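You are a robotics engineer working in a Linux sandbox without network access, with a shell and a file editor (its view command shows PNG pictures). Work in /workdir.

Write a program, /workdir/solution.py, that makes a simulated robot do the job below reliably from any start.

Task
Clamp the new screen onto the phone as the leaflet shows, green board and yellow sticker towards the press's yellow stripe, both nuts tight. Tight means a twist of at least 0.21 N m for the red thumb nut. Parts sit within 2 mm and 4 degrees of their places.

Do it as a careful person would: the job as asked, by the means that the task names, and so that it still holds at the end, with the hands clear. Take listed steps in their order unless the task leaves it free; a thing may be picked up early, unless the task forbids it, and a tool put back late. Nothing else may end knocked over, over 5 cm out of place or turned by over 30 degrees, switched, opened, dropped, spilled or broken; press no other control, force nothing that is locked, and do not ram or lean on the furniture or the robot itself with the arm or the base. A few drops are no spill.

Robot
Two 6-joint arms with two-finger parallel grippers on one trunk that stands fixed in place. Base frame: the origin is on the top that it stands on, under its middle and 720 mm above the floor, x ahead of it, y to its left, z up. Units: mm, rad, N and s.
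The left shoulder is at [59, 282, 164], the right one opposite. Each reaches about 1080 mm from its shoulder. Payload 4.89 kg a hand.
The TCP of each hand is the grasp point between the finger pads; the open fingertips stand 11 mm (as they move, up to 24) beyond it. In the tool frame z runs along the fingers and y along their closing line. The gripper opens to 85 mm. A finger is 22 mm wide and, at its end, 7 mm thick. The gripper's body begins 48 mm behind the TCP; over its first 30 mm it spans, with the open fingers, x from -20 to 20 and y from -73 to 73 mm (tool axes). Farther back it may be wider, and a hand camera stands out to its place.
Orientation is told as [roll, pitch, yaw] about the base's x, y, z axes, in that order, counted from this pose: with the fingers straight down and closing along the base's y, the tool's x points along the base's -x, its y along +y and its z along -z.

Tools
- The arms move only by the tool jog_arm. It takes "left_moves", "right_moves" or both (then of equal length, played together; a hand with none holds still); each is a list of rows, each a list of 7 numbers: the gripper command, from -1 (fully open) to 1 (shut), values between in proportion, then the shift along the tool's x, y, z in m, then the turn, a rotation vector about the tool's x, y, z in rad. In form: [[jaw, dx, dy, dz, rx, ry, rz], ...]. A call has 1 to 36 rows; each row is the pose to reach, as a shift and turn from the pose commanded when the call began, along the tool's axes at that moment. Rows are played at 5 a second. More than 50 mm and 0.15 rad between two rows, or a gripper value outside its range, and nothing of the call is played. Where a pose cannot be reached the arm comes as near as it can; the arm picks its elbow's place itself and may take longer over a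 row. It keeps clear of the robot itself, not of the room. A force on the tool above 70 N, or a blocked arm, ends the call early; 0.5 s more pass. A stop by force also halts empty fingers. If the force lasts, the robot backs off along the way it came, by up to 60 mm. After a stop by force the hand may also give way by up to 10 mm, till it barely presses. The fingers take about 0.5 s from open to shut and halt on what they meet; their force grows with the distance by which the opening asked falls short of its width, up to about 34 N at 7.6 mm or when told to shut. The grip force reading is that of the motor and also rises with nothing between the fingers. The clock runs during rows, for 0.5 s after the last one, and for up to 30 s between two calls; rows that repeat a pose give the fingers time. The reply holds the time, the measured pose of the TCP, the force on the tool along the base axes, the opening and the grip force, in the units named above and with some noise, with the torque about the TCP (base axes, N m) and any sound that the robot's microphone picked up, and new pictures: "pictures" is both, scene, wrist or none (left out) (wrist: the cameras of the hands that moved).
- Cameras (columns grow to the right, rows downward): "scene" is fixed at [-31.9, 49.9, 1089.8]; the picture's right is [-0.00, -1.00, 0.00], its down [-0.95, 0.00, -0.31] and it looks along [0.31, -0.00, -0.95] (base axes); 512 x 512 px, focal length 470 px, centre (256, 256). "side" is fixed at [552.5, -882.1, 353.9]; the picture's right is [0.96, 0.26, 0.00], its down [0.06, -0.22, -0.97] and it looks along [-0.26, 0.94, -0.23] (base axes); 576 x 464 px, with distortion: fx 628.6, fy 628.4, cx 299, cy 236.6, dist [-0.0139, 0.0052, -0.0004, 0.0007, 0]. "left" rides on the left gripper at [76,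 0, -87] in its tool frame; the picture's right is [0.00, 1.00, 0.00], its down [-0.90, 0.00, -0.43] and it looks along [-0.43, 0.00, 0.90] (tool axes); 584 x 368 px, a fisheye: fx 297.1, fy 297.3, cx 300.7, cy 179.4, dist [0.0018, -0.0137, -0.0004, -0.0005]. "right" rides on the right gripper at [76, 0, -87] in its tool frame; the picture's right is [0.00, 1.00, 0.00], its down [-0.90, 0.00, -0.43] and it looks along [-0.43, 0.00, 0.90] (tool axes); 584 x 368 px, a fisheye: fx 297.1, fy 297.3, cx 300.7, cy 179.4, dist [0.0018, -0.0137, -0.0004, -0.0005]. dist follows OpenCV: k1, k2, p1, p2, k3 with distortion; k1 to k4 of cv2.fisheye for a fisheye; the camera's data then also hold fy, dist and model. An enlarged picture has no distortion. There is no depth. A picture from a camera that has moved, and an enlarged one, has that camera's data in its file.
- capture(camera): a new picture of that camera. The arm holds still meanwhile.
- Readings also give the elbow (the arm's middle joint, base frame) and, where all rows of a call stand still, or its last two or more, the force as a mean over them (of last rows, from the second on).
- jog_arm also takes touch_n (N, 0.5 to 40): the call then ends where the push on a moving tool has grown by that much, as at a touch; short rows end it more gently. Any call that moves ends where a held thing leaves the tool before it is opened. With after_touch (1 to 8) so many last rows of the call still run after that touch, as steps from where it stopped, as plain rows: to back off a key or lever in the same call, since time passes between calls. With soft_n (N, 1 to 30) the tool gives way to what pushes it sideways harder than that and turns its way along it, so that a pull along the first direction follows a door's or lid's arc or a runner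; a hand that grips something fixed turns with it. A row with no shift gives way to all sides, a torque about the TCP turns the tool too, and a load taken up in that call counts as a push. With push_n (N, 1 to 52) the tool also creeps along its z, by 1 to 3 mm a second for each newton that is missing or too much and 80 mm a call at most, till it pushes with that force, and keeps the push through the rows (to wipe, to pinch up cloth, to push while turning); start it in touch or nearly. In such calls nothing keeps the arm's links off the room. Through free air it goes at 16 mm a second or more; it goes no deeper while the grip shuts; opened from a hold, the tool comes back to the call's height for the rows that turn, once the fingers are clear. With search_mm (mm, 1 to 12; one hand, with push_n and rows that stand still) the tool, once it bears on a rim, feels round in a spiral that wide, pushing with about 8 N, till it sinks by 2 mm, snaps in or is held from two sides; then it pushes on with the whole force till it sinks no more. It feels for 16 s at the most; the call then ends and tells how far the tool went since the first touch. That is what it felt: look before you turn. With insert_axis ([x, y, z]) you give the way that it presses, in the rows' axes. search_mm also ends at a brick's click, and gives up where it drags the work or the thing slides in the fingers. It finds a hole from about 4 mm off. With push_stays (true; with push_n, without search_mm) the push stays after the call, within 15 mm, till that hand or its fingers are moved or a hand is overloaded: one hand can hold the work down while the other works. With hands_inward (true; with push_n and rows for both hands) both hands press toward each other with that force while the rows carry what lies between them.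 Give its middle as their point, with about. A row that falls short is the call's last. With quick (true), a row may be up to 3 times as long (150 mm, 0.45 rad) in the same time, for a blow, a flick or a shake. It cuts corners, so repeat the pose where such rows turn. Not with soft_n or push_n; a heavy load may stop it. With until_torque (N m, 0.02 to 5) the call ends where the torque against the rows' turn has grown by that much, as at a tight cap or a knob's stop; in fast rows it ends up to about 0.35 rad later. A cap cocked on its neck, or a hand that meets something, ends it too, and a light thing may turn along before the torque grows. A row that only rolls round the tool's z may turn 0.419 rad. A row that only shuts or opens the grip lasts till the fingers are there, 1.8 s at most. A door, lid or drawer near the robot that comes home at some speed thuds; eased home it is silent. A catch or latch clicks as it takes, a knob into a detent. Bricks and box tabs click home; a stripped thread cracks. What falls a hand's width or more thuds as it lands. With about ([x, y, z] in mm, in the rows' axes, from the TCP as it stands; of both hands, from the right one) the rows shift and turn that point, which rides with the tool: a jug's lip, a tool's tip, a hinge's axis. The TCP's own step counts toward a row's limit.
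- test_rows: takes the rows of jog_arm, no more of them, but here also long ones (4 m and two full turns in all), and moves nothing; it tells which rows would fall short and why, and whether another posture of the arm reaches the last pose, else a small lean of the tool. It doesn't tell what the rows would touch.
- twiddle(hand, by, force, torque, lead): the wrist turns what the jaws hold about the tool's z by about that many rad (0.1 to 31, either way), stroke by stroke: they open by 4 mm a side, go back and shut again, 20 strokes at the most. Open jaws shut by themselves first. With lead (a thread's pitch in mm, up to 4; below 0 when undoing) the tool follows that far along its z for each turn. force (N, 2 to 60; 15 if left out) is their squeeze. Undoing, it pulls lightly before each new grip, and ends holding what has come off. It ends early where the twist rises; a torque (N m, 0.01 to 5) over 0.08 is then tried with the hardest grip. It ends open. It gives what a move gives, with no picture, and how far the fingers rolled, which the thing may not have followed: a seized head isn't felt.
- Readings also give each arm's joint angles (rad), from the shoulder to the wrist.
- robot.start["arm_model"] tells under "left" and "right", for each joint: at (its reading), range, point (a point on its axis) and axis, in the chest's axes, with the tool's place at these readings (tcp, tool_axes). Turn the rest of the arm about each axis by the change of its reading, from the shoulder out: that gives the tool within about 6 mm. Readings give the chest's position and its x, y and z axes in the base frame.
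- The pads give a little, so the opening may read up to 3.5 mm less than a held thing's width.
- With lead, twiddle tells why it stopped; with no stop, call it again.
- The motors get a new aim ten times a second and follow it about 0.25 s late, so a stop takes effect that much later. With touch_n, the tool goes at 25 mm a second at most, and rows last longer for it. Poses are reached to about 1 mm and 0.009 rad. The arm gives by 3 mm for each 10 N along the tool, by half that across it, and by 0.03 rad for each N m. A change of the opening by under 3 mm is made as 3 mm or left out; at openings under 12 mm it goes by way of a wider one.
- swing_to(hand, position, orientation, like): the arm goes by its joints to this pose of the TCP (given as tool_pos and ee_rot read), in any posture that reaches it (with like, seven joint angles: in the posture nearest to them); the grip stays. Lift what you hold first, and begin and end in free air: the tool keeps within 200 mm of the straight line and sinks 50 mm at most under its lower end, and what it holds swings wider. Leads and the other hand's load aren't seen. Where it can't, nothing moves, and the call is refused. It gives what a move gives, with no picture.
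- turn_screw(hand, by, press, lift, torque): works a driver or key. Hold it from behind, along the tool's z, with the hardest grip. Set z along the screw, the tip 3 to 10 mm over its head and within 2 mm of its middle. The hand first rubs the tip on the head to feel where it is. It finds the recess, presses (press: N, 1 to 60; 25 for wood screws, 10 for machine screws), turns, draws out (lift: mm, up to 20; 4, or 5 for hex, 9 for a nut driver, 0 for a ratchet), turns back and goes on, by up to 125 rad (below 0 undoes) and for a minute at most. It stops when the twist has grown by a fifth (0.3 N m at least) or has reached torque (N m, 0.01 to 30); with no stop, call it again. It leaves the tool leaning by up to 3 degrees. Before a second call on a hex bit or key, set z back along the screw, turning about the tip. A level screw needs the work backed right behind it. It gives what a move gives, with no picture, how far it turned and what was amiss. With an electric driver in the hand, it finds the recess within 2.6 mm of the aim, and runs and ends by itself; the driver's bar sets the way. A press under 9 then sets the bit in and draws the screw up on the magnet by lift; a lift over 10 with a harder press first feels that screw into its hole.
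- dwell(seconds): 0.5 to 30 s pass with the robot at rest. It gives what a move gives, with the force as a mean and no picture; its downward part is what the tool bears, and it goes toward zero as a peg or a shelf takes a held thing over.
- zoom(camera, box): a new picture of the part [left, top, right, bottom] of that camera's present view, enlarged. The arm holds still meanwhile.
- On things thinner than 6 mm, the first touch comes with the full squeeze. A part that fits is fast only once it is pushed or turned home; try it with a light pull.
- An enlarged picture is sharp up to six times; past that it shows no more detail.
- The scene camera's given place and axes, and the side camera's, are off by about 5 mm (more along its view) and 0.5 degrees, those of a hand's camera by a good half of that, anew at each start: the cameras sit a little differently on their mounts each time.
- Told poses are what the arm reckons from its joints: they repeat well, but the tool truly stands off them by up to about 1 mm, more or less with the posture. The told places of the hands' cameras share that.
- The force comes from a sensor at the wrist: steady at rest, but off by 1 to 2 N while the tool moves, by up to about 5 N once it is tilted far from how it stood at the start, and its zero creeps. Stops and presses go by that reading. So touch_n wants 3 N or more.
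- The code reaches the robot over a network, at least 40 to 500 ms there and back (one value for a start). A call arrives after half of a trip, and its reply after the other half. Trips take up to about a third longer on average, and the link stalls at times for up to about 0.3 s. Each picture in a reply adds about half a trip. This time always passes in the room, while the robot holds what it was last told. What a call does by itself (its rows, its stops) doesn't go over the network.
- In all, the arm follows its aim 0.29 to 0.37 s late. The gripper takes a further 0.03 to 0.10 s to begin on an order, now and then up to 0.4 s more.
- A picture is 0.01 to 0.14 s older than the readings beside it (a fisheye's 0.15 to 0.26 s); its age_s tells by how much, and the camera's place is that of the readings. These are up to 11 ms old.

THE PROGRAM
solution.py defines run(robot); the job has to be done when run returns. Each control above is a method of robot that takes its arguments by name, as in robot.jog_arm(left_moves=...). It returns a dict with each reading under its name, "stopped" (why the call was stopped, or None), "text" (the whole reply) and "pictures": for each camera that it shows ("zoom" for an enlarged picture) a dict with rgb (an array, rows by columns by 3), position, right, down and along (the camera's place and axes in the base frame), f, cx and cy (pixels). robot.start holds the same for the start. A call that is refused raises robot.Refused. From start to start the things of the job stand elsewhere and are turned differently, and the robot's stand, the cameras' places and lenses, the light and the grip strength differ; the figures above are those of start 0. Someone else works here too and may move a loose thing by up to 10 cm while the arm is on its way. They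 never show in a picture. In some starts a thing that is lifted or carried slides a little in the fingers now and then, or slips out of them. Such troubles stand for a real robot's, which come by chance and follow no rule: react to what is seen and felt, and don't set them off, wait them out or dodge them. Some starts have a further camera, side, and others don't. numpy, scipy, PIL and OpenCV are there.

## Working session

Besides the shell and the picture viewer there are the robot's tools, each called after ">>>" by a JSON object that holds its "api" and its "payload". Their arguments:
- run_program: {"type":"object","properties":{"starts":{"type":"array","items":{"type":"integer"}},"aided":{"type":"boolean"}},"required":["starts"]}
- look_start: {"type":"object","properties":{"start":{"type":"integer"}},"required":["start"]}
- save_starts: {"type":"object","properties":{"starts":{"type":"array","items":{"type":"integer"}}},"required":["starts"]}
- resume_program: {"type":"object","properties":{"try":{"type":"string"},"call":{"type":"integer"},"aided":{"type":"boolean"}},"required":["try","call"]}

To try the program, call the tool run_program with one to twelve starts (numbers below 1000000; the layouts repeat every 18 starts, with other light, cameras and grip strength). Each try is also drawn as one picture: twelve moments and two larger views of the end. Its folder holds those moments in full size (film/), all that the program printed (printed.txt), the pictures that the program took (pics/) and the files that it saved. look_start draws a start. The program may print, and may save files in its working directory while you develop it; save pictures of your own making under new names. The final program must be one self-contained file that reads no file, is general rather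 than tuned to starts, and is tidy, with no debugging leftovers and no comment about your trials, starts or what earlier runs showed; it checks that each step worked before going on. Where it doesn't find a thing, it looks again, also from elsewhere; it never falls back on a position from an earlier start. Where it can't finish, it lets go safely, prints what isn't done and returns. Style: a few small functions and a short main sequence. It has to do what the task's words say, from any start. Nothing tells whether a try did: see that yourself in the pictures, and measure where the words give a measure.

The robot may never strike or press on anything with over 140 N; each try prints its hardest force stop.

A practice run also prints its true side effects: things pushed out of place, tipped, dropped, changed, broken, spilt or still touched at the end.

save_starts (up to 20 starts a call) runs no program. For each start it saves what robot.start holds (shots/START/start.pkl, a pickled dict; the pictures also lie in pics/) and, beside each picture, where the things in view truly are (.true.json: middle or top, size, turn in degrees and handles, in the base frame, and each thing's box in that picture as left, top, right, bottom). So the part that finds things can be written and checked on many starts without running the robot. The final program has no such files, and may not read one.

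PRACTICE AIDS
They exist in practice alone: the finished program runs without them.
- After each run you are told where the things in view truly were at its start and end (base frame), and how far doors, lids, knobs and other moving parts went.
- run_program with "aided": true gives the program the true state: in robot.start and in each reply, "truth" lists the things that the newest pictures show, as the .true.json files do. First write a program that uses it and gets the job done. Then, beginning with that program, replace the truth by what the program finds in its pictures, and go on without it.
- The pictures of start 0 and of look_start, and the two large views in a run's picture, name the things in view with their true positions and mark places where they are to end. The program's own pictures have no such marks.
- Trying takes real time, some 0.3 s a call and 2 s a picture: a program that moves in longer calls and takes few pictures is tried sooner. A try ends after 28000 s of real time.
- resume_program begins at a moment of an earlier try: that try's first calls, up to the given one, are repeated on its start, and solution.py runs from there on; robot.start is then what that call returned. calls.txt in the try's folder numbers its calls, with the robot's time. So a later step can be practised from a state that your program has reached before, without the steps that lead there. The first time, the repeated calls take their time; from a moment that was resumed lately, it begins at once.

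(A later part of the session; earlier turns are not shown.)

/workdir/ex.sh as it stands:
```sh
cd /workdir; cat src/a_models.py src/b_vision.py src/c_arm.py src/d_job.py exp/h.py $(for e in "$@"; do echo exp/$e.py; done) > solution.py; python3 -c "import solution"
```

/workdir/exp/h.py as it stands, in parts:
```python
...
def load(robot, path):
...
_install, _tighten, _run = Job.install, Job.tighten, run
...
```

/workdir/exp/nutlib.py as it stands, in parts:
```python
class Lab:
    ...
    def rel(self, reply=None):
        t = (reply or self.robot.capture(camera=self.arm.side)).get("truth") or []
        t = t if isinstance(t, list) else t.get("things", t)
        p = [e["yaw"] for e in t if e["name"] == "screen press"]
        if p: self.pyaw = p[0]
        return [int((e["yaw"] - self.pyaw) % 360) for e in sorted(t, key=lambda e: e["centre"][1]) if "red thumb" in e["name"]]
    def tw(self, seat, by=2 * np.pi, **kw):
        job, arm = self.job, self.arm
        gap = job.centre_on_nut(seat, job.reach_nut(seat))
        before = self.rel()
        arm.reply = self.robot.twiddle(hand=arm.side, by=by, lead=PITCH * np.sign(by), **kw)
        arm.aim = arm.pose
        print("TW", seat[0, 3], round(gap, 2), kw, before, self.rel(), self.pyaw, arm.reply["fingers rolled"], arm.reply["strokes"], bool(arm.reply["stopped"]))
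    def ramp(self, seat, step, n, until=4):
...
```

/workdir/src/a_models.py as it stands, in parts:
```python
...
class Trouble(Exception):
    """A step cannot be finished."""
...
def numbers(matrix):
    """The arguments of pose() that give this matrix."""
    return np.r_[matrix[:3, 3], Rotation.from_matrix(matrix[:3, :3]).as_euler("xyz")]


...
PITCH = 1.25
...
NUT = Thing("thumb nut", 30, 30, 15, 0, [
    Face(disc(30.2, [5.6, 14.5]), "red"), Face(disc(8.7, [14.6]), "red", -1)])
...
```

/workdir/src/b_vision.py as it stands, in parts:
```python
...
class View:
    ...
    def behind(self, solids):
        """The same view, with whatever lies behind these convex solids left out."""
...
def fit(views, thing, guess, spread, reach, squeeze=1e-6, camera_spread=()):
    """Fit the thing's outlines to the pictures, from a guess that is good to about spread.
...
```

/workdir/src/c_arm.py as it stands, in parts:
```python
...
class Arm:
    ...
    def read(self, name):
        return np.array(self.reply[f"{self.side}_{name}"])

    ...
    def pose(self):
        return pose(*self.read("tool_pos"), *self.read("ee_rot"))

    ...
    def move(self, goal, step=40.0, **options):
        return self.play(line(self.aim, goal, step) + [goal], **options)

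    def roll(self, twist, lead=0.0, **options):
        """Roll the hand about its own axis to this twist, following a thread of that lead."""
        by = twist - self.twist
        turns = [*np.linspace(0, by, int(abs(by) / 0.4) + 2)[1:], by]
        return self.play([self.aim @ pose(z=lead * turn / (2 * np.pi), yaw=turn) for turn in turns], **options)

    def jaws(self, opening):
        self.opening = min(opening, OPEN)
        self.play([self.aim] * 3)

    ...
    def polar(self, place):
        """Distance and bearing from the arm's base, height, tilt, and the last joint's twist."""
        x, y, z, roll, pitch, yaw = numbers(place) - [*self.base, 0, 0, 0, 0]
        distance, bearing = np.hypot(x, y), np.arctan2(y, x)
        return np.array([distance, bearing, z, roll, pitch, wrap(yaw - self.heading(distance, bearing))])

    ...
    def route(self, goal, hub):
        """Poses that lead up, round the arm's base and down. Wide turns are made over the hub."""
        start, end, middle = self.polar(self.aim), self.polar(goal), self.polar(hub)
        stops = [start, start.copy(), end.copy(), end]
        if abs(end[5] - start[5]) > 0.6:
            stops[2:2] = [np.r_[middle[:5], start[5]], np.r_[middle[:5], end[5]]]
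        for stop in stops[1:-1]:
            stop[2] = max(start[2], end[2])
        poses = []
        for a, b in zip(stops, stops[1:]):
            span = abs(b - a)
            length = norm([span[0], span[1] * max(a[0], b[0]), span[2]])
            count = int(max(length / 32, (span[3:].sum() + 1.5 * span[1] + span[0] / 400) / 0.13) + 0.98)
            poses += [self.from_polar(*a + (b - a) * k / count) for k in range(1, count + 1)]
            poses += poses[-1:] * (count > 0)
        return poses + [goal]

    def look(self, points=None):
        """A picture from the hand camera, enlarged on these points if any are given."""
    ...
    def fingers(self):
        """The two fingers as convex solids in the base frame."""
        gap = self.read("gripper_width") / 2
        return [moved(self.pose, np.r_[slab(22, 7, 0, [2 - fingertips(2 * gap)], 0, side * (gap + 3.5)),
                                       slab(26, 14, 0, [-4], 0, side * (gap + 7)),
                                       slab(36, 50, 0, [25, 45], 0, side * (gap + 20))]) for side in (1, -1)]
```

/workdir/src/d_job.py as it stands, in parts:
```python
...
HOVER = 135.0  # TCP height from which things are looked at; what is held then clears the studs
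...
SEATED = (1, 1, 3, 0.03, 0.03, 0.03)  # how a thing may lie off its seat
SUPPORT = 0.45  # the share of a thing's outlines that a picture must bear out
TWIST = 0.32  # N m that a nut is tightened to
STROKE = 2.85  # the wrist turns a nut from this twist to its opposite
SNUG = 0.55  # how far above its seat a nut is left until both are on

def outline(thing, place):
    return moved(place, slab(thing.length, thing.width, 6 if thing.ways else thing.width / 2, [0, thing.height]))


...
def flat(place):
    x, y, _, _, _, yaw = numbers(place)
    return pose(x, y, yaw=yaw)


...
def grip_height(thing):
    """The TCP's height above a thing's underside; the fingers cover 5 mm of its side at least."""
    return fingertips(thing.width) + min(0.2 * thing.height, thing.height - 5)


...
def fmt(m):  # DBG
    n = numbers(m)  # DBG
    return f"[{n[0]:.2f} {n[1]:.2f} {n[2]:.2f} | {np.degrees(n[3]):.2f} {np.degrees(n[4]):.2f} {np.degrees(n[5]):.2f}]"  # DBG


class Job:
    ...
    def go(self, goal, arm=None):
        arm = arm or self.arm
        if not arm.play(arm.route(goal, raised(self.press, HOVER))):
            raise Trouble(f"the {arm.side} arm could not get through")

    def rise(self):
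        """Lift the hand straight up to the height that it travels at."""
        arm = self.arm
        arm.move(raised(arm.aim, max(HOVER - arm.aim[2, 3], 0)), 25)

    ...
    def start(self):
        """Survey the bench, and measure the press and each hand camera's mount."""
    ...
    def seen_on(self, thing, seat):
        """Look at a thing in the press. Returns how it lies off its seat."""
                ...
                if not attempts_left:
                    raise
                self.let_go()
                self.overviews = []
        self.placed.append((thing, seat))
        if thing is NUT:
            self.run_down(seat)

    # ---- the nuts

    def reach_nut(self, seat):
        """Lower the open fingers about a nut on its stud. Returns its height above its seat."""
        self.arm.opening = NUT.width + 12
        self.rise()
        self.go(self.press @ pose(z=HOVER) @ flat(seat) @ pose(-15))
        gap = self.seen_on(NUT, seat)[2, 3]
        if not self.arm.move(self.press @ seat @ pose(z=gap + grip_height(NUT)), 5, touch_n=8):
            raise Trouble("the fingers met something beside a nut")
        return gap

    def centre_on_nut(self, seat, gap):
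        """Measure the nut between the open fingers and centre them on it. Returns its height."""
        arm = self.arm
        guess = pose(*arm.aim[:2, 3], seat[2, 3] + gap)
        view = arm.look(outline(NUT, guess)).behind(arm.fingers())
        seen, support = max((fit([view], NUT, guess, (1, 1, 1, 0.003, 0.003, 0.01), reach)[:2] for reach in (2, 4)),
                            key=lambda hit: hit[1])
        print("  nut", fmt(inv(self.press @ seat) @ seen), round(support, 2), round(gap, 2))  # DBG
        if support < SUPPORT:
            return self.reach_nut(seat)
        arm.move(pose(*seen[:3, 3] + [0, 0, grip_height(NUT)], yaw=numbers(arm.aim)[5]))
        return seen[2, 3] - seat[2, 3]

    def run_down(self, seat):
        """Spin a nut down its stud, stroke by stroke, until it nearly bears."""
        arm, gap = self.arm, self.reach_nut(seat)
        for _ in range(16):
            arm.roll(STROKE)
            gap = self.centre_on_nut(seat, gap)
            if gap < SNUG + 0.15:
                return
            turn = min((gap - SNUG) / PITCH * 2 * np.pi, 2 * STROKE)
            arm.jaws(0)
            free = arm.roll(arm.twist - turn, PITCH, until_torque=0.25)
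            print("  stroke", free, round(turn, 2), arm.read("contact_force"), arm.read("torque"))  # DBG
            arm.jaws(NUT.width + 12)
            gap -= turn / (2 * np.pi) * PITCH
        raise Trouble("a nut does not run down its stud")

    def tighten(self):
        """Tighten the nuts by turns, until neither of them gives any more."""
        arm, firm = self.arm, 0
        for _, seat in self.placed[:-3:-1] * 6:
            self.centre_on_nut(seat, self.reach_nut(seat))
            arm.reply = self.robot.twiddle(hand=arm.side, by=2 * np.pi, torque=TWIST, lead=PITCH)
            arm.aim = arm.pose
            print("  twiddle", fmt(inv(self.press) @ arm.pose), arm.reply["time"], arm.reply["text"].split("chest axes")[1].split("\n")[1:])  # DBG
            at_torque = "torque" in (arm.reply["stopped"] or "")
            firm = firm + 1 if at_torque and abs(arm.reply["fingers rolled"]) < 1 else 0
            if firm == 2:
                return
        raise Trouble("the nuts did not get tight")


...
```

```bash
cd /workdir && for r in 016 017 018 019; do echo "== $r"; grep -v "^  \(press\|STOP\|KEY\)\|^     \[" runs/${r}_start0/printed.txt | sed -E 's/\[ *-?[0-9.]+ +-?[0-9.]+ +-?[0-9.]+ *\] \[ *-?[0-9.]+ +-?[0-9.]+ +(-?[0-9.]+) *\]/T\1/; s/ \| [-0-9. ]+\]/]/' | cut -c1-110 | tail -32; done
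```

```text
== 016
 open [86.18 -0.27 84.40] tw 0.947 T-0.03 42.4 0.0 None 858.8
  seated [-0.31 -0.26 0.78] 0.81
 nut [-85.61 -0.36 57.47] 0.74
 gripped [-85.78 -0.10 84.50] tw 2.897 T-0.12 29.7 33.7 None 871.1
  step [-85.78 -0.10 84.60] tw 2.756 T0.08 28.9 33.7 None 872.6
  step [-85.88 -0.20 84.60] tw 2.602 T0.14 28.1 33.7 None 874.4
  step [-85.88 -0.20 84.60] tw 2.456 T0.24 28.1 34.2 None 876.1
  step [-85.98 -0.20 84.50] tw 2.299 T0.16 27.5 33.4 None 877.8
  step [-85.98 -0.20 84.50] tw 2.152 T0.22 27.5 33.9 None 879.4
  step [-85.98 0.20 84.50] tw 1.999 T0.12 27.5 33.5 None 881.1
  step [-86.08 0.20 84.50] tw 1.85 T0.17 28.1 33.9 None 882.7
  step [-86.08 0.40 84.50] tw 1.701 T0.44 28.1 33.3 None 884.2
 open [-86.08 0.40 84.50] tw 1.699 T-0.04 42.1 0.0 None 886.2
  seated [-0.33 -0.28 0.07] 0.87
 nut [85.86 0.60 57.39] 0.69
 gripped [85.92 0.54 84.50] tw 2.899 T-0.08 28.1 33.6 None 898.5
  step [85.82 0.54 84.50] tw 2.772 T0.62 28.1 33.7 None 900.0
 open [85.82 0.54 84.40] tw 2.755 T-0.02 42.1 0.0 None 901.6
  seated [0.24 -0.06 0.61] 0.81
 nut [-85.78 -1.30 57.63] 0.72
 gripped [-85.82 -0.30 84.20] tw 2.891 T-0.08 29.2 33.5 None 913.3
  step [-85.71 -0.90 84.30] tw 2.747 T-0.08 28.1 34.1 None 914.9
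  step [-85.72 -0.40 84.20] tw 2.604 T0.15 27.5 33.6 None 916.4
  step [-86.33 0.39 84.40] tw 2.453 T0.19 28.1 33.8 None 918.1
  step [-86.53 0.19 84.20] tw 2.307 T0.26 28.1 34.0 None 919.9
  step [-86.92 -0.42 83.70] tw 2.156 T0.2 28.4 33.5 None 921.6
  step [-87.42 -0.02 82.00] tw 2.004 T0.18 28.9 34.0 None 923.4
  step [-87.11 -1.12 82.10] tw 1.853 T0.19 29.2 33.0 None 925.1
  step [-86.21 -0.81 81.90] tw 1.696 T0.24 29.2 33.5 None 926.9
  step [-85.92 -0.30 82.10] tw 1.549 T0.36 29.7 33.4 None 928.4
 open [-86.03 0.20 81.50] tw 1.552 T-0.06 41.6 0.0 None 930.8
  seated [-0.28 -0.21 -0.01] 0.83
== 017
  step tw 53.4 z 84.3 T0.37 29.7 33.7 [('red thumb', -26.0, -129.0), ('red thumb', 146.0, 149.0), ('screen pr'
  step tw 50.1 z 84.3 T0.32 30.0 33.9 [('red thumb', -26.0, -129.0), ('red thumb', 146.0, 149.0), ('screen pr'
  step tw 46.6 z 84.3 T0.26 30.0 33.7 [('red thumb', -26.0, -129.0), ('red thumb', 146.0, 149.0), ('screen pr'
  step tw 43.0 z 84.3 T0.19 30.0 34.0 [('red thumb', -26.0, -129.0), ('red thumb', 146.0, 149.0), ('screen pr'
  step tw 39.5 z 84.3 T0.12 29.7 33.8 [('red thumb', -26.0, -129.0), ('red thumb', 146.0, 149.0), ('screen pr'
  step tw 36.0 z 84.3 T0.05 29.2 33.7 [('red thumb', -26.0, -129.0), ('red thumb', 146.0, 149.0), ('screen pr'
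  step tw 32.4 z 84.3 T0. 28.9 34.1 [('red thumb', -26.0, -129.0), ('red thumb', 146.0, 149.0), ('screen pr', 
  step tw 28.9 z 84.3 T-0.12 28.4 34.1 [('red thumb', -26.0, -129.0), ('red thumb', 146.0, 149.0), ('screen pr
  step tw 26.0 z 84.4 T0.29 28.1 33.8 [('red thumb', -26.0, -129.0), ('red thumb', 146.0, 149.0), ('screen pr'
  step tw 23.3 z 84.4 T0.7 28.1 33.9 [('red thumb', -26.0, -129.0), ('red thumb', 146.0, 149.0), ('screen pr',
  step tw 19.8 z 84.3 T0.61 28.4 33.6 [('red thumb', -26.0, -129.0), ('red thumb', 146.0, 149.0), ('screen pr'
  step tw 15.9 z 84.3 T0.52 29.2 34.0 [('red thumb', -26.0, -129.0), ('red thumb', 146.0, 149.0), ('screen pr'
 open tw 14.9 z 84.2 T-0.04 42.1 0.0 [('red thumb', -26.0, -129.0), ('red thumb', 146.0, 149.0), ('screen pr',
 nut [-85.78 -1.06 57.14] 0.74
 open tw 166.0 z 84.4 T-0.04 42.1 0.1 [('red thumb', -26.0, -129.0), ('red thumb', 146.0, 149.0), ('screen pr'
 gripped tw 165.9 z 84.6 T-0.02 28.1 33.8 [('red thumb', -26.0, -129.0), ('red thumb', 146.0, 149.0), ('screen
  step tw 155.1 z 84.5 T0.33 27.5 33.3 [('red thumb', -26.0, -138.0), ('red thumb', 146.0, 149.0), ('screen pr
  step tw 151.5 z 84.5 T0.37 28.1 33.1 [('red thumb', -27.0, -141.0), ('red thumb', 145.0, 149.0), ('screen pr
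  step tw 148.4 z 84.5 T0.33 28.1 33.5 [('red thumb', -27.0, -144.0), ('red thumb', 145.0, 149.0), ('screen pr
  step tw 144.8 z 84.3 T0.15 28.1 33.5 [('red thumb', -27.0, -147.0), ('red thumb', 145.0, 149.0), ('screen pr
  step tw 141.4 z 84.3 T0.19 28.1 34.1 [('red thumb', -27.0, -150.0), ('red thumb', 145.0, 148.0), ('screen pr
  step tw 138.0 z 84.2 T0.37 28.1 33.4 [('red thumb', -27.0, -153.0), ('red thumb', 145.0, 148.0), ('screen pr
  step tw 134.6 z 84.1 T0.17 28.1 34.0 [('red thumb', -27.0, -157.0), ('red thumb', 145.0, 149.0), ('screen pr
  step tw 131.1 z 83.6 T0.24 28.1 33.7 [('red thumb', -27.0, -160.0), ('red thumb', 145.0, 151.0), ('screen pr
  step tw 127.9 z 83.6 T0.25 28.4 33.5 [('red thumb', -27.0, -163.0), ('red thumb', 145.0, 152.0), ('screen pr
  step tw 124.3 z 83.6 T0.18 28.4 33.9 [('red thumb', -27.0, -166.0), ('red thumb', 145.0, 153.0), ('screen pr
  step tw 120.8 z 83.5 T0.17 28.4 33.5 [('red thumb', -27.0, -169.0), ('red thumb', 145.0, 156.0), ('screen pr
  step tw 117.3 z 83.4 T0.17 28.4 33.7 [('red thumb', -26.0, -172.0), ('red thumb', 146.0, 161.0), ('screen pr
  step tw 114.0 z 82.1 T0.19 28.4 33.9 [('red thumb', -26.0, -174.0), ('red thumb', 146.0, 171.0), ('screen pr
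  step tw 110.6 z 81.9 T0.32 28.4 33.8 [('red thumb', -26.0, -178.0), ('red thumb', 146.0, -170.0), ('screen p
  step tw 107.0 z 81.9 T0.27 28.1 33.7 [('red thumb', -26.0, 176.0), ('red thumb', 146.0, -139.0), ('screen pr
 open tw 106.8 z 81.8 T-0.06 42.1 0.1 [('red thumb', -26.0, -170.0), ('red thumb', 146.0, -110.0), ('screen pr
== 018
nut [85.91 -0.38 57.72] 0.72
before tw 0.2 z 85.1 T-0.03 42.4 0.2 [-133.0, -91.0, -102.0] 836.4
twiddle 6 0.3 tw -69.6 z 84.6 T-0.04 41.6 0.0 [-133.0, -91.0, 149.0] 853.1
nut [-86.23 -0.38 57.29] 0.67
before tw 0.2 z 84.6 T-0.04 41.6 0.1 [-133.0, -91.0, 149.0] 861.9
twiddle 6 0.3 tw -20.8 z 84.6 T-0.03 44.8 0.2 [-135.0, -91.0, 149.0] 874.0
nut [85.61 -0.04 57.70] 0.7
before tw 0.1 z 84.9 T-0.04 42.1 0.1 [-135.0, -91.0, 149.0] 882.7
twiddle 6 0.3 tw -19.0 z 84.9 T-0.04 44.8 0.0 [-135.0, -91.0, 151.0] 896.5
nut [-86.12 -0.40 57.27] 0.61
before tw -0.2 z 84.8 T-0.03 42.1 0.1 [-135.0, -91.0, 151.0] 905.0
twiddle 6 0.3 tw -22.6 z 84.8 T-0.03 44.8 0.1 [-136.0, -91.0, 151.0] 918.2
rest tw -22.6 z 134.8 T-0.05 42.1 0.1 [-136.0, -91.0, 151.0] 919.8
rest tw -22.6 z 134.8 T-0.05 42.1 0.1 [-136.0, -91.0, 151.0] 919.8
rest tw -22.6 z 134.8 T-0.05 42.1 0.1 [-136.0, -91.0, 151.0] 919.8
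== 019
  step tw -3.1 z 84.8 T0.08 29.7 34.2 [-136.0, -91.0, 152.0] 990.5
  step tw -4.4 z 84.8 T0.15 29.7 34.1 [-136.0, -91.0, 151.0] 992.1
  step tw -5.4 z 84.9 T0.05 29.7 33.8 [-136.0, -91.0, 151.0] 993.6
  step tw -6.5 z 84.9 T0.07 29.2 33.5 [-136.0, -91.0, 151.0] 995.2
  step tw -7.7 z 85.0 T0.09 29.2 33.6 [-136.0, -91.0, 150.0] 996.8
  step tw -8.8 z 85.0 T0.11 29.2 33.6 [-136.0, -91.0, 150.0] 998.4
  step tw -10.3 z 85.1 T-0.11 29.2 33.9 [-136.0, -91.0, 150.0] 1000.9
  step tw -11.3 z 85.0 T-0.06 28.9 33.9 [-136.0, -91.0, 150.0] 1002.5
opened tw -11.3 z 85.0 T-0.05 42.1 0.1 [-136.0, -91.0, 150.0] 1004.3
nut [-86.23 -0.13 57.15] 0.61
open tw -0.2 z 84.8 T-0.02 42.1 0.1 [-136.0, -91.0, 150.0] 1012.7
gripped tw -0.2 z 84.9 T-0.14 30.0 33.4 [-136.0, -91.0, 150.0] 1014.6
back
  step tw 0.5 z 84.8 T-0.23 30.0 33.8 [-136.0, -91.0, 150.0] 1016.3
  step tw 1.9 z 84.7 T-0.26 30.0 34.2 [-136.0, -91.0, 150.0] 1017.9
  step tw 2.9 z 84.6 T-0.32 30.0 33.4 [-136.0, -91.0, 150.0] 1019.4
  step tw 4.1 z 84.5 T-0.2 30.0 34.0 [-135.0, -91.0, 150.0] 1021.0
  step tw 5.3 z 84.4 T-0.07 30.0 33.8 [-135.0, -91.0, 150.0] 1022.6
  step tw 6.4 z 84.4 T-0.08 29.7 33.2 [-135.0, -91.0, 150.0] 1024.2
  step tw 7.7 z 84.2 T-0.2 29.7 32.8 [-135.0, -91.0, 150.0] 1025.8
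  step tw 8.8 z 84.1 T-0.26 29.7 33.0 [-135.0, -91.0, 150.0] 1027.4
  step tw 10.0 z 84.1 T-0.12 29.7 32.1 [-135.0, -91.0, 150.0] 1029.0
  step tw 11.2 z 84.0 T-0.05 29.7 32.4 [-135.0, -91.0, 150.0] 1030.5
  step tw 12.3 z 84.0 T0. 29.2 31.5 [-134.0, -91.0, 150.0] 1032.1
  step tw 13.6 z 84.0 T-0.19 29.2 31.8 [-134.0, -91.0, 150.0] 1033.7
forth
  step tw 13.2 z 83.9 T0.17 29.2 32.3 [-135.0, -91.0, 150.0] 1035.3
  step tw 11.7 z 84.0 T0.38 29.2 31.9 [-135.0, -91.0, 150.0] 1037.8
  step tw 10.7 z 84.1 T0.28 29.7 32.0 [-135.0, -91.0, 150.0] 1039.4
  step tw 9.7 z 84.2 T0.37 29.7 32.4 [-135.0, -91.0, 150.0] 1041.0
  step tw 8.6 z 84.3 T0.46 29.7 32.5 [-136.0, -91.0, 150.0] 1042.6
opened tw 8.0 z 84.3 T-0.05 42.4 0.0 [-136.0, -91.0, 150.0] 1045.3
```

```bash
cd /workdir && for r in 020 021; do echo "== $r"; grep -v "^  \(press\|STOP\|KEY\)" runs/${r}_start0/printed.txt | sed -E 's/\[ *-?[0-9.]+ +-?[0-9.]+ +-?[0-9.]+ *\] \[ *-?[0-9.]+ +-?[0-9.]+ +(-?[0-9.]+) *\]/T\1/; s/ \| [-0-9. ]+\]/]/; s/\.0,/,/g; s/ [0-9.]+$//' | cut -c1-100 | awk '!/step/ || NR%2==0' | tail -60; done; echo == 016; grep -v "^  \(press\|STOP\|KEY\)\|^     \[" runs/016_start0/printed.txt | sed -E 's/\[ *-?[0-9.]+ +-?[0-9.]+ +-?[0-9.]+ *\] \[ *-?[0-9.]+ +-?[0-9.]+ +(-?[0-9.]+) *\]/T\1/; s/ \| [-0-9. ]+\]/]/' | cut -c1-80 | grep -v "open\|seated\|gripped" | head -42 | tail -30; cat exp/e3.py | head -30
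```

```text
== 020
nut [85.84 0.04 60.89]
rolled tw -166.1 z 87.4 T-0.01 28.1 34.1 [-87, -90, -176.0]
nut [86.26 0.09 59.79]
rolled tw -166.0 z 86.3 T-0.01 29.7 33.3 [-87, -90, -148.0]
nut [85.98 0.12 58.61]
rolled tw 75.9 z 85.9 T0. 29.7 33.4 [-87, -90, 122.0]
nut [-85.68 -0.12 62.30]
rolled tw -166.1 z 88.2 T-0.02 28.1 34.1 [-56, -90, 121.0]
nut [-86.00 -0.53 61.37]
rolled tw -166.0 z 88.4 T-0.01 30.0 33.8 [-28, -90, 121.0]
nut [-85.89 -0.47 60.18]
rolled tw -165.8 z 86.3 T-0.02 29.2 33.8 [0, -90, 121.0]
nut [-86.09 -0.36 59.29]
rolled tw -118.9 z 86.2 T0. 28.9 33.4 [75, -91, 121.0]
saved even at call
nut [85.56 0.12 58.28]
gripped tw 166.2 z 85.5 T-0.03 29.2 33.6 [75, -91, 121.0]
  step tw 152.0 z 85.4 T-0.02 29.2 34.2 [75, -91, 107.0]
  step tw 123.3 z 85.3 T0. 29.2 34.3 [75, -91, 78.0]
  step tw 94.7 z 85.2 T0. 29.2 34.2 [75, -91, 49.0]
  step tw 66.2 z 85.1 T-0.01 29.2 33.9 [75, -91, 21.0]
  step tw 37.5 z 85.0 T-0.02 29.2 34.2 [75, -91, -8.0]
  step tw 8.8 z 84.9 T-0.01 29.2 34.1 [75, -91, -37.0]
  step tw -19.8 z 84.8 T-0.01 29.2 33.1 [75, -91, -65.0]
  step tw -48.6 z 84.7 T-0.01 29.2 33.6 [75, -91, -94.0]
  step tw -77.1 z 84.6 T-0.01 29.2 34.0 [75, -91, -123.0]
  step tw -105.7 z 84.6 T-0.02 29.2 33.6 [75, -91, -151.0]
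  step tw -134.4 z 84.5 T0. 29.2 33.7 [75, -91, 180.0]
nut [85.77 0.55 57.03]
undone tw 166.4 z 85.4 T-0.07 29.2 33.3 [75, -90, 121.0]
Traceback (most recent call last):
  File "solution.py", line 992, in run
    lab.onto(x, 2.9); arm.jaws(0); lab.rep("gripped")
    ~~~~~~~~^^^^^^^^
  File "solution.py", line 956, in onto
    job.go(pose(*place[:2, 3], HOVER, yaw=numbers(arm.aim)[5]))
    ~~~~~~^^^^^^^^^^^^^^^^^^^^^^^^^^^^^^^^^^^^^^^^^^^^^^^^^^^^^
  File "solution.py", line 484, in go
    raise Trouble(f"the {arm.side} arm could not get through")
<run_path>.Trouble: the right arm could not get through
== 021
nut [85.85 0.07 58.21]
rolled tw -91.7 z 84.6 T0.01 29.2 34.0 [75, -91, -137.0]
nut [85.80 0.31 57.43]
gripped tw 166.2 z 84.5 T-0.03 30.0 33.7 [75, -91, -137.0]
  step tw 143.5 z 84.4 T-0.01 30.0 34.0 [75, -91, -160.0]
  step tw 120.6 z 84.3 T-0.03 30.0 33.8 [75, -91, 177.0]
  step tw 97.8 z 84.3 T0.01 30.0 34.0 [75, -91, 155.0]
  step tw 74.5 z 84.2 T-0.01 30.0 33.7 [75, -91, 131.0]
  step tw 51.8 z 84.1 T-0.06 30.0 33.6 [75, -90, 109.0]
  step tw 28.7 z 84.0 T-0.1 30.0 33.9 [67, -90, 85.0]
  step tw 5.6 z 83.4 T-0.19 30.0 34.3 [52, -90, 59.0]
  step tw -17.0 z 82.0 T0.06 28.1 33.3 [51, -90, 18.0]
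  step tw -40.3 z 82.3 T-0.12 27.5 34.0 [46, -90, -7.0]
  step tw -62.6 z 82.1 T0.19 28.1 34.1 [40, -91, -26.0]
  step tw -86.2 z 82.4 T-0.1 30.0 34.1 [34, -93, -28.0]
  step tw -108.5 z 82.1 T0.13 27.5 33.9 [31, -94, -29.0]
nut [83.66 -3.72 57.46]
undone tw 165.2 z 85.7 T-0.69 28.1 34.1 [30, -94, -28.0]
nut [-87.42 6.87 58.63]
rolled tw -91.1 z 85.3 T0.39 28.9 32.5 [28, -94, -28.0]
nut [-87.75 7.80 58.39]
gripped tw 165.7 z 85.5 T0.04 30.0 34.3 [28, -94, -28.0]
  step tw 143.1 z 85.6 T-0.06 28.1 33.9 [28, -94, -29.0]
nut [-87.44 8.82 58.21]
undone tw 165.7 z 85.9 T-0.19 28.1 33.7 [-84, -94, -30.0]
== 016
 nut [85.79 -0.02 59.86] 0.89
 rolled [85.83 -0.12 86.50] tw -2.897 T-0.03 29.7 33.6 None 799.2
 nut [85.74 0.03 58.68] 0.76
 rolled [86.03 -0.22 85.00] tw -2.678 T-0.08 29.2 33.5 stopped in row 15 (right 
 nut [85.82 -0.17 57.17] 0.78
 rolled [85.63 0.08 84.80] tw 3.067 T-0.05 28.4 33.6 None 823.5
saved near at call 361
 nut [86.44 -0.21 57.66] 0.73
  step [86.59 -0.77 85.00] tw 2.749 T0.05 29.7 34.5 None 837.4
  step [86.49 -0.87 84.90] tw 2.605 T0.04 29.7 34.0 None 838.9
  step [86.39 -0.87 84.90] tw 2.449 T0.03 29.7 33.7 None 840.6
  step [86.28 -0.67 84.90] tw 2.297 T0.03 29.7 33.8 None 842.2
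  step [86.18 -0.67 84.90] tw 2.153 T0.01 29.7 33.5 None 843.7
  step [85.99 -0.77 84.60] tw 2.003 T0. 29.7 33.6 None 845.5
  step [85.89 -0.77 84.60] tw 1.852 T-0.01 29.7 34.3 None 847.2
  step [85.79 -0.78 84.50] tw 1.7 T0. 29.7 34.3 None 848.9
  step [85.78 -0.68 84.50] tw 1.548 T-0.02 29.7 33.6 None 850.5
  step [85.68 -0.68 84.50] tw 1.401 T0.02 29.7 33.8 None 852.0
  step [85.58 -0.58 84.50] tw 1.253 T0.06 29.7 33.3 None 853.8
  step [85.58 -0.48 84.40] tw 1.103 T0.08 29.7 33.5 None 855.5
  step [86.18 -0.27 84.50] tw 0.964 T0.49 29.7 33.8 None 857.2
 nut [-85.61 -0.36 57.47] 0.74
  step [-85.78 -0.10 84.60] tw 2.756 T0.08 28.9 33.7 None 872.6
  step [-85.88 -0.20 84.60] tw 2.602 T0.14 28.1 33.7 None 874.4
  step [-85.88 -0.20 84.60] tw 2.456 T0.24 28.1 34.2 None 876.1
  step [-85.98 -0.20 84.50] tw 2.299 T0.16 27.5 33.4 None 877.8
  step [-85.98 -0.20 84.50] tw 2.152 T0.22 27.5 33.9 None 879.4
  step [-85.98 0.20 84.50] tw 1.999 T0.12 27.5 33.5 None 881.1
  step [-86.08 0.20 84.50] tw 1.85 T0.17 28.1 33.9 None 882.7
  step [-86.08 0.40 84.50] tw 1.701 T0.44 28.1 33.3 None 884.2

def run(robot):
    robot.start.setdefault("arm_model", {"left": {"point": [[60, 420, 0]]}, "right": {"point": [[60, -420, 0]]}})
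    print(robot.start.keys(), robot.start["pictures"].keys())
    if "right" not in robot.start["pictures"]:
        robot.start["pictures"]["right"] = robot.capture(camera="right")["pictures"]["right"]
    arm = Arm(robot, "right")
    arm.mount = pose(-73.45,.51,78.94,*np.radians([154.66,.06,89.54]))
    arm.opening = 0
    held = pose(0.74, -0.03, -27.4)
    yaw = numbers(arm.pose)[5]
    print(fmt(arm.pose), arm.read("joint angles"))
    seat = pose(272.31, -26.10, 57, yaw=yaw)
    arm.move(raised(arm.aim, 25))
    arm.move(seat @ pose(z=45) @ inv(held))
    arm.move(seat @ pose(z=21) @ inv(held), 10)
    def rep(name):
        print(name, fmt(inv(seat) @ arm.pose @ held), arm.read("contact_force"), arm.read("torque"), arm.read("gripper_width"), arm.read("grip_force"), arm.read("joint angles")[-1], arm.reply["stopped"], arm.reply["time"])
    rep("above")
    arm.look(outline(NUT, arm.pose @ held))
    arm.move(seat @ pose(z=8) @ inv(held), 1.0, touch_n=4)
    rep("touch")
    arm.look(outline(NUT, arm.pose @ held))
    for k in range(7):
        arm.reply = robot.twiddle(hand="right", by=6.28 if k else 6.28, lead=1.25, torque=0.3)
        rep("twiddle")
        print(arm.reply["text"])
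        arm.aim = arm.pose
        arm.look(outline(NUT, arm.pose @ held))
```

```bash
cd /workdir && cat >> exp/nutlib.py <<'E'
    def to(self, seat, target, step=0.05, limit=0.45, n=30):
        job, arm = self.job, self.arm
        gap = job.reach_nut(seat)
        k = int(seat[0, 3] > 0); y = self.rel()[k]
        left = (y - target) % 360
        if left > 330: left -= 360
        if left > 60: arm.roll(2.7)
        gap = job.centre_on_nut(seat, gap)
        z0 = arm.read("torque")[2]
        arm.jaws(0)
        if left > 60:
            arm.roll(arm.twist - np.radians(left - 25), PITCH)
        out = []
        for _ in range(n):
            arm.reply = self.robot.jog_arm(**{arm.side + "_moves": [[1, 0, 0, 0, 0, 0, step]] * 3}, pictures="wrist")
            y = self.rel(arm.reply)[k]; t = arm.read('torque')[2] - z0
            out.append(f"{t:.2f}/{y}")
            if (y - target + 180) % 360 - 180 <= 1 or t > limit: break
        arm.aim = arm.pose
        arm.jaws(42)
        print("TO", seat[0, 3], round(gap, 2), " ".join(out), self.rel(), self.pyaw)


def quiet():
    import builtins
    global print
    print = lambda *a, **k: None if str(a[0]).startswith("  ") else builtins.print(*a, **k)
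E
cat > exp/e12.py <<'E'

def run(robot):
    quiet()
    lab = Lab(robot, "/workdir/runs/023_start17/state_9.pkl")
    m, p = [s for _, s in lab.job.placed[:-3:-1]]
    lab.to(m, 300)
    lab.to(p, 290)
    lab.to(p, 225)
    lab.to(m, 225, n=40)
    lab.ramp(m, -0.03, 20, 6)
    lab.ramp(p, -0.03, 20, 6)
E
sed -i 's/self.go(self.press @ pose(z=HOVER) @ flat(seat) @ pose(-15))/self.arm.roll(np.clip(self.arm.twist, -2.6, 2.6))\n        self.go(self.press @ pose(z=HOVER) @ flat(seat) @ pose(-15))/' src/d_job.py
bash ex.sh nutlib e12
```

```text
(no output)
```

>>> {"api": "resume_program", "payload": {"try": "023_start17", "call": 393, "aided": true}}

```text
start 17: the program ran to its end; ended at 1231 s after 199 calls; force stops 0; side effects: none; picture: runs/026_start17/film.png
truly, at the start (base frame, mm): red press pad middle [81.0, 165.0, 3.0], turned 88.0 degrees; white phone body middle [320.0, 259.0, 4.0], turned -171.0 degrees; new phone screen middle [454.0, 82.0, 10.0], turned -88.0 degrees; blue press pad middle [218.0, -153.0, 3.0], turned 0.0 degrees; gold pressure bar middle [373.0, -37.0, 5.0], turned -95.0 degrees; white collar middle [176.0, -234.0, 5.0], turned 42.0 degrees; white collar middle [124.0, 43.0, 5.0], turned -21.0 degrees; red thumb nut middle [467.0, -206.0, 8.0], turned -51.0 degrees; red thumb nut middle [369.0, -200.0, 8.0], turned 36.0 degrees; small white monitor middle [505.0, -385.0, 43.0], turned -90.0 degrees; black thumb nut middle [423.0, -280.0, 8.0], turned -90.0 degrees; screen press leaflet middle [623.0, -11.0, 133.0], turned -91.0 degrees; short orange spacer middle [430.0, -357.0, 10.0], turned -90.0 degrees; black thumb nut middle [365.0, -280.0, 8.0], turned -90.0 degrees; monitor rest middle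 [505.0, -385.0, 9.0], turned -90.0 degrees; long black spacer middle [430.0, -425.0, 28.0], turned -90.0 degrees
truly, at the end (base frame, mm): red press pad middle [273.0, 54.0, 19.0], turned 91.0 degrees; white phone body middle [273.0, 54.0, 26.0], turned -89.0 degrees; new phone screen middle [273.0, 55.0, 30.0], turned -89.0 degrees; blue press pad middle [273.0, 54.0, 35.0], turned 91.0 degrees; gold pressure bar middle [273.0, 55.0, 43.0], turned -88.0 degrees; white collar middle [271.0, 140.0, 52.0], turned -167.0 degrees; white collar middle [275.0, -31.0, 52.0], turned -170.0 degrees; red thumb nut middle [275.0, -31.0, 64.0], turned 171.0 degrees; red thumb nut middle [271.0, 141.0, 64.0], turned 143.0 degrees; screen press middle [273.0, 55.0, 37.0], turned -89.0 degrees; screen rest middle [454.0, 82.0, 4.0], turned -88.0 degrees; screen press leaflet middle [623.0, -11.0, 133.0], turned -91.0 degrees; gold board clamp middle [250.0, -280.0, 4.0], turned -90.0 degrees; gold board clamp middle [305.0, -280.0, 4.0], turned -90.0 degrees; black thumb nut middle [365.0, -280.0, 8.0], turned -90.0 degrees; gold vibration motor middle [235.0, 580.0, 3.0], turned -90.0 degrees
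TO -86.0 0.4 0.02/347 0.03/344 0.02/342 0.03/339 0.04/336 0.03/333 0.03/330 0.03/327 0.03/324 0.02/321 0.01/318 0.01/316 0.00/313 0.04/310 0.04/308 0.02/305 0.01/294 [294, 156] -89.0
TO 86.0 0.68 0.04/313 0.01/310 0.04/307 0.03/304 0.03/301 0.03/298 0.03/296 0.06/293 0.03/290 [294, 290] -89.0
TO 86.0 0.07 0.07/247 0.08/244 0.10/241 0.12/238 0.07/235 0.09/233 0.12/230 0.07/227 0.08/224 [294, 224] -89.0
TO -86.0 0.06 0.33/264 0.30/262 0.32/259 0.31/259 0.24/258 0.22/258 0.22/258 0.18/257 0.18/257 0.16/257 0.13/257 0.14/257 0.10/257 0.06/257 0.03/257 -0.02/257 -0.06/257 -0.06/257 0.23/257 0.37/256 0.34/256 0.28/256 0.23/255 0.18/255 0.22/255 0.18/255 0.14/255 0.10/255 0.08/255 0.08/255 0.07/255 0.00/255 -0.04/255 -0.08/255 0.14/255 0.24/254 0.35/254 0.23/254 0.23/253 0.23/253 [253, 224] -89.0
RAMP -86.0 -0.03 253 0.11/28.3/253 0.10/28.0/253 -0.05/28.0/253 -0.18/27.6/253 -0.24/28.0/253 -0.34/28.0/254 -0.26/28.0/256 -0.34/28.0/257 -0.28/28.3/258 -0.26/28.3/259 -0.27/28.7/259 -0.24/28.7/260 [260, 224]
RAMP 86.0 -0.03 224 -0.01/30.1/224 -0.09/30.1/224 -0.13/30.1/224 -0.06/29.7/224 -0.08/29.7/224 -0.06/29.7/224 -0.06/29.0/224 0.02/29.0/225 0.00/28.7/225 0.06/28.7/225 0.09/28.3/224 0.11/28.0/224 -0.12/28.0/225 -0.10/27.6/225 -0.26/28.0/225 -0.25/28.0/227 -0.26/28.0/228 -0.28/28.0/230 -0.24/28.0/232 [260, 232]
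```

```bash
cd /workdir && grep -h "^twiddle\|^touch\|stopped:\|rolled\|strokes" runs/014_start17/printed.txt | cut -c1-150 | head -30; for s in 17 13 0; do echo == $s; sed -n '/saved 7/,/saved 9/p' runs/023_start$s/printed.txt | grep "  nut\|stroke" | awk '/nut/{printf "%s(%s) ", $4, $NF} /stroke/{printf "<%s %s> ", substr($2,1,1), $3}'; echo; done
```

```text
touch [0.09 -0.18 7.50 | -0.11 0.11 0.00] [-0.2 -0.6 -0.7] [0.03 0.   0.01] 29.0 21.3 -0.798 stopped in row 15 (right hand): the force on the tool cha
twiddle [-1.29 -0.16 6.20 | 0.40 -0.11 -179.51] [0.2 0.3 0.6] [-0.02  0.04 -0.01] 44.4 0.0 2.339 None 630.4
fingers rolled: 6.283
strokes: 3
twiddle [-1.57 0.19 6.00 | 0.29 -0.06 -178.93] [0.4 0.4 0.2] [-0.04  0.06 -0.01] 44.1 0.0 2.328 None 660.5
fingers rolled: 6.283
strokes: 3
twiddle [-1.23 0.72 4.51 | 0.00 -0.40 -178.59] [0.4 0.4 0.4] [-0.04  0.05 -0.01] 43.0 0.1 2.325 None 689.4
fingers rolled: 6.283
strokes: 3
twiddle [-1.03 1.38 3.70 | -0.34 -0.17 -178.48] [0.2 0.3 0.1] [-0.02  0.03 -0.02] 42.0 0.0 2.321 None 719.4
fingers rolled: 6.283
strokes: 3
twiddle [-1.14 1.33 2.40 | -0.23 0.23 -178.42] [-0.1  0.2  0. ] [ 0.    0.   -0.01] 42.0 0.1 2.316 None 748.9
fingers rolled: 6.283
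strokes: 3
twiddle [-1.25 2.21 1.00 | 0.23 0.40 -178.13] [0.8 0.4 0.5] [-0.04  0.11  0.01] 42.0 0.1 2.311 None 778.1
fingers rolled: 6.283
strokes: 3
twiddle [-1.95 2.32 -0.40 | 0.40 0.40 -177.67] [0.5 0.8 0.7] [-0.09  0.06  0.  ] 42.0 0.0 2.306 None 807.7
fingers rolled: 6.283
strokes: 3
== 17
7.27(6.91) <T 5.7> 6.15(6.14) <T 5.7> 5.01(5.02) <T 5.7> 3.81(3.88) <T 5.7> 2.80(2.67) <T 5.7> 1.51(1.66) <T 4.84> 0.65(0.55) 7.86(7.37) <T 5.7> 6.54(6.73) <T 5.7> 5.31(5.41) <T 5.7> 4.15(4.18) <T 5.7> 3.35(3.01) <T 5.7> 2.14(2.21) <T 5.7> 1.23(1.01) <T 3.4> 0.58(0.55) 
== 13
7.51(7.8) <T 5.7> 6.34(6.38) <T 5.7> 5.02(5.21) <T 5.7> 4.11(3.88) <T 5.7> 2.98(2.98) <T 5.7> 1.92(1.85) <T 5.7> 0.64(0.79) 7.65(7.48) <T 5.7> 6.81(6.52) <T 5.7> 5.72(5.68) <T 5.7> 4.69(4.59) <T 5.7> 3.70(3.56) <T 5.7> 2.71(2.57) <T 5.7> 1.60(1.58) <T 5.26> 0.50(0.55) 
== 0
7.54(7.44) <T 5.7> 6.49(6.4) <T 5.7> 5.57(5.35) <T 5.7> 4.30(4.44) <T 5.7> 3.35(3.17) <T 5.7> 2.00(2.22) <T 5.7> 0.83(0.87) <T 1.42> 0.71(0.55) <T 0.81> 0.47(0.55) 7.90(7.7) <T 5.7> 6.76(6.76) <T 5.7> 5.67(5.63) <T 5.7> 4.70(4.54) <T 5.7> 3.37(3.56) <T 5.7> 2.38(2.23) <T 5.7> 1.20(1.24) <T 3.25> 0.36(0.55) 
```

```bash
cd /workdir && python3 - <<'E'
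p='src/d_job.py'; s=open(p).read()
a=s.index('    # ---- the nuts'); b=s.index('def run(robot)')
s=s[:a]+'''    # ---- the nuts

    def reach_nut(self, seat):
        """Lower the open fingers about a nut on its stud. Returns its height above its seat."""
        self.arm.opening = NUT.width + 12
        self.rise()
        self.go(self.press @ pose(z=HOVER) @ flat(seat) @ pose(-15))
        gap = self.seen_on(NUT, seat)[2, 3]
        if not self.arm.move(self.press @ seat @ pose(z=gap + grip_height(NUT)), 5, touch_n=8):
            raise Trouble("the fingers met something beside a nut")
        return gap

    def wind_up(self, seat, gap):
        """Roll the open hand back for a stroke and centre it on the nut. Returns the nut's height."""
        arm = self.arm
        for _ in range(3):
            arm.roll(STROKE)
            guess = pose(*arm.aim[:2, 3], seat[2, 3] + gap)
            view = arm.look(outline(NUT, guess)).behind(arm.fingers())
            seen, support = max((fit([view], NUT, guess, THREADED, reach)[:2] for reach in (2, 4)),
                                key=lambda hit: hit[1])
            print("  nut", fmt(inv(self.press @ seat) @ seen), round(support, 2), round(gap, 2))  # DBG
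            if support > SUPPORT:
                arm.move(pose(*seen[:3, 3] + [0, 0, grip_height(NUT)], yaw=numbers(arm.aim)[5]))
                return seen[2, 3] - seat[2, 3]
            gap = self.reach_nut(seat)
        raise Trouble("a nut does not show between the fingers")

    def run_down(self, seat):
        """Spin a nut down its stud, stroke by stroke, until it nearly bears."""
        arm, gap = self.arm, self.reach_nut(seat)
        for _ in range(16):
            gap = (gap + self.wind_up(seat, gap) * 2) / 3
            turn = min((gap - SNUG) / PITCH * 2 * np.pi, 2 * STROKE)
            if turn < 0.7:
                return
            arm.jaws(0)
            free = arm.roll(arm.twist - turn, PITCH, until_torque=0.25)
            print("  stroke", free, round(turn, 2), arm.read("contact_force"), arm.read("torque"))  # DBG
            arm.jaws(NUT.width + 12)
            gap -= turn / (2 * np.pi) * PITCH
        raise Trouble("a nut does not run down its stud")

    def turn_nut(self, seat, torque, back=0.0):
        """Turn a nut in small steps until it resists with this torque, and then back by a little.

        Returns the angle that this took; it is infinite if the stroke ran out first.
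        """
        arm, took = self.arm, np.inf
        self.wind_up(seat, self.reach_nut(seat))
        zero = self.robot.dwell(seconds=0.5)[f"{arm.side}_torque"][2]
        arm.jaws(0)
        felt = 0.0
        log = []  # DBG
        while arm.twist > -STROKE:
            arm.roll(arm.twist - (0.04 if felt > 0.07 else 0.07), PITCH)
            felt = arm.read("torque")[2] - zero
            log.append(f"{felt:.2f}")  # DBG
            if felt > torque:
                took = STROKE - arm.twist
                break
        print("  turn", seat[0, 3], torque, round(took, 2), " ".join(log))  # DBG
        if back:
            arm.roll(arm.twist + back, PITCH)
        arm.jaws(NUT.width + 12)
        return took

    def tighten(self):
        """Bring the nuts up evenly, so that the bar stays level, until neither gives any more."""
        last, first = (seat for _, seat in self.placed[:-3:-1])
        self.turn_nut(last, TWIST / 3, back=0.45)
        self.turn_nut(first, TWIST / 2)
        firm = 0
        for seat in [last, first] * 6:
            firm = firm + 1 if self.turn_nut(seat, TWIST) < 1.1 else 0
            if firm == 3:
                return
        raise Trouble("the nuts did not get tight")


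'''+s[b:]
s=s.replace("TWIST = 0.32 ","TWIST = 0.28 ").replace("SNUG = 0.55 ","SNUG = 0.4 ")
s=s.replace('''SUPPORT = 0.45''','''THREADED = (1, 1, 1, 0.003, 0.003, 0.01)  # how a nut may stand on its stud
SUPPORT = 0.45''')
open(p,'w').write(s)
p='src/c_arm.py'; s=open(p).read()
s=s.replace('''        start, end, middle = self.polar(self.aim), self.polar(goal), self.polar(hub)
''','''        start, end, middle = self.polar(self.aim), self.polar(goal), self.polar(hub)
''')
open(p,'w').write(s)
p='exp/nutlib.py'; s=open(p).read()
s=s.replace("job.centre_on_nut(seat, job.reach_nut(seat))\n        k = int","job.wind_up(seat, job.reach_nut(seat)); arm.roll(1.0)\n        k = int")
s+='''

def find_state(robot):
    import glob
    for f in sorted(glob.glob("/workdir/runs/*/state_*.pkl"), reverse=True):
        c, st = pickle.load(open(f, "rb"))
        r = st["arms"][st["arm"]]["reply"]
        if abs(r["time"] - robot.start["time"]) < 6 and all(norm(np.subtract(r[k + "_tool_pos"], robot.start[k + "_tool_pos"])) < 0.5 for k in ("left", "right")):
            print("state", f, c); return f
'''
open(p,'w').write(s)
E
cat > exp/e13.py <<'E'

def run(robot):
    import builtins
    global print
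    print = lambda *a, **k: None if str(a[0]).startswith("  ") and "turn" not in a[0] else builtins.print(*a, **k)
    lab = Lab(robot, find_state(robot))
    job = lab.job
    m, p = [s for _, s in lab.job.placed[:-3:-1]]
    turn = job.turn_nut
    def turn_nut(*a, **k):
        r = turn(*a, **k); print("->", lab.rel(), lab.pyaw, fmt(job.press), job.arm.reply["time"]); return r
    job.turn_nut = turn_nut
    _tighten(job)
    lab.ramp(m, -0.03, 30, 4)
    lab.ramp(p, -0.03, 30, 4)
E
bash ex.sh nutlib e13; grep -h "saved 9" runs/023*/printed.txt; grep -n "def route" -A18 src/c_arm.py | head -5; tail -3 runs/025_start17/calls.txt | cut -c1-600
```

```text
saved 9 at call 412
saved 9 at call 511
saved 9 at call 393
103:    def route(self, goal, hub):
104-        """Poses that lead up, round the arm's base and down. Wide turns are made over the hub."""
105-        start, end, middle = self.polar(self.aim), self.polar(goal), self.polar(hub)
106-        stops = [start, start.copy(), end.copy(), end]
107-        if abs(end[5] - start[5]) > 0.6:
523 1228.8 s capture
524 1230.7 s jog_arm
525 1232.1 s jog_arm
```

>>> {"api": "resume_program", "payload": {"try": "023_start17", "call": 393, "aided": true}}

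```text
start 17: the program ran to its end; ended at 1283 s after 245 calls; force stops 0; side effects: none; picture: runs/027_start17/film.png
truly, at the start (base frame, mm): red press pad middle [81.0, 165.0, 3.0], turned 88.0 degrees; white phone body middle [320.0, 259.0, 4.0], turned -171.0 degrees; new phone screen middle [454.0, 82.0, 10.0], turned -88.0 degrees; blue press pad middle [218.0, -153.0, 3.0], turned 0.0 degrees; gold pressure bar middle [373.0, -37.0, 5.0], turned -95.0 degrees; white collar middle [176.0, -234.0, 5.0], turned 42.0 degrees; white collar middle [124.0, 43.0, 5.0], turned -21.0 degrees; red thumb nut middle [467.0, -206.0, 8.0], turned -51.0 degrees; red thumb nut middle [369.0, -200.0, 8.0], turned 36.0 degrees; small white monitor middle [505.0, -385.0, 43.0], turned -90.0 degrees; black thumb nut middle [423.0, -280.0, 8.0], turned -90.0 degrees; screen press leaflet middle [623.0, -11.0, 133.0], turned -91.0 degrees; short orange spacer middle [430.0, -357.0, 10.0], turned -90.0 degrees; black thumb nut middle [365.0, -280.0, 8.0], turned -90.0 degrees; monitor rest middle [505.0, -385.0, 9.0], turned -90.0 degrees; long black spacer middle [430.0, -425.0, 28.0], turned -90.0 degrees
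truly, at the end (base frame, mm): red press pad middle [272.0, 59.0, 19.0], turned 89.0 degrees; white phone body middle [272.0, 59.0, 26.0], turned -91.0 degrees; new phone screen middle [272.0, 60.0, 30.0], turned -91.0 degrees; blue press pad middle [272.0, 59.0, 35.0], turned 89.0 degrees; gold pressure bar middle [272.0, 60.0, 43.0], turned -90.0 degrees; white collar middle [272.0, 145.0, 52.0], turned -170.0 degrees; white collar middle [271.0, -26.0, 52.0], turned -173.0 degrees; red thumb nut middle [271.0, -27.0, 64.0], turned 171.0 degrees; red thumb nut middle [273.0, 145.0, 64.0], turned 152.0 degrees; screen press middle [272.0, 59.0, 37.0], turned -91.0 degrees; screen rest middle [454.0, 82.0, 4.0], turned -88.0 degrees; screen press leaflet middle [623.0, -11.0, 133.0], turned -91.0 degrees; gold board clamp middle [250.0, -280.0, 4.0], turned -90.0 degrees; gold board clamp middle [305.0, -280.0, 4.0], turned -90.0 degrees; black thumb nut middle [365.0, -280.0, 8.0], turned -90.0 degrees
state /workdir/runs/023_start17/state_9.pkl 393
  turn -86.0 0.09333333333333334 2.07 0.03 0.02 0.00 -0.04 0.00 0.03 0.03 0.04 0.03 0.02 0.02 0.01 0.01 0.05 0.04 0.02 0.05 0.05 0.03 0.02 0.01 -0.01 -0.03 0.04 0.03 0.04 0.08 0.06 0.08 0.09 0.10
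-> [270, 156] -90.0 [272.33 59.28 0.00 | 0.00 0.00 90.00] 968.8
  turn 86.0 0.14 4.57 0.03 0.04 0.03 0.03 0.03 0.03 0.02 0.03 0.03 0.03 0.03 0.01 0.02 0.03 0.02 0.03 0.04 0.03 0.03 0.03 0.01 0.02 0.03 0.03 0.01 0.03 0.03 0.03 0.01 0.02 0.03 0.04 0.03 0.03 0.03 0.03 0.04 0.03 0.03 0.02 0.01 0.04 0.02 0.03 0.03 0.02 0.00 0.03 0.03 0.03 0.03 0.04 0.05 0.05 0.02 0.05 0.05 0.05 0.05 0.06 0.08 0.07 0.08 0.10 0.13 0.14 0.12 0.16
-> [271, 251] -91.0 [272.48 59.27 0.00 | 0.00 0.00 90.08] 1084.9
  turn -86.0 0.28 0.3 0.16 0.22 0.11 0.21 0.23 0.26 0.30
-> [259, 251] -91.0 [272.76 59.25 0.00 | 0.00 0.00 89.70] 1117.4
  turn 86.0 0.28 0.9 0.20 0.25 0.26 0.26 0.23 0.24 0.18 0.18 0.14 0.10 0.07 0.08 0.06 0.01 -0.06 0.15 0.12 0.26 0.31
-> [259, 237] -91.0 [272.96 59.32 0.00 | 0.00 0.00 89.74] 1169.0
  turn -86.0 0.28 0.35 -0.01 0.01 -0.05 0.13 0.28 0.31
-> [257, 237] -91.0 [272.30 59.27 0.00 | 0.00 0.00 89.57] 1206.3
RAMP -86.0 -0.03 257 -0.05/28.0/257 -0.24/28.0/258 -0.21/28.0/260 -0.22/28.0/262 [262, 237]
RAMP 86.0 -0.03 237 0.04/29.0/237 -0.02/29.0/237 0.02/28.7/237 0.07/28.3/237 0.07/28.3/237 0.02/28.0/237 -0.14/27.6/238 -0.25/27.6/238 -0.23/27.6/240 -0.15/27.6/241 -0.16/27.6/243 [262, 243]
```

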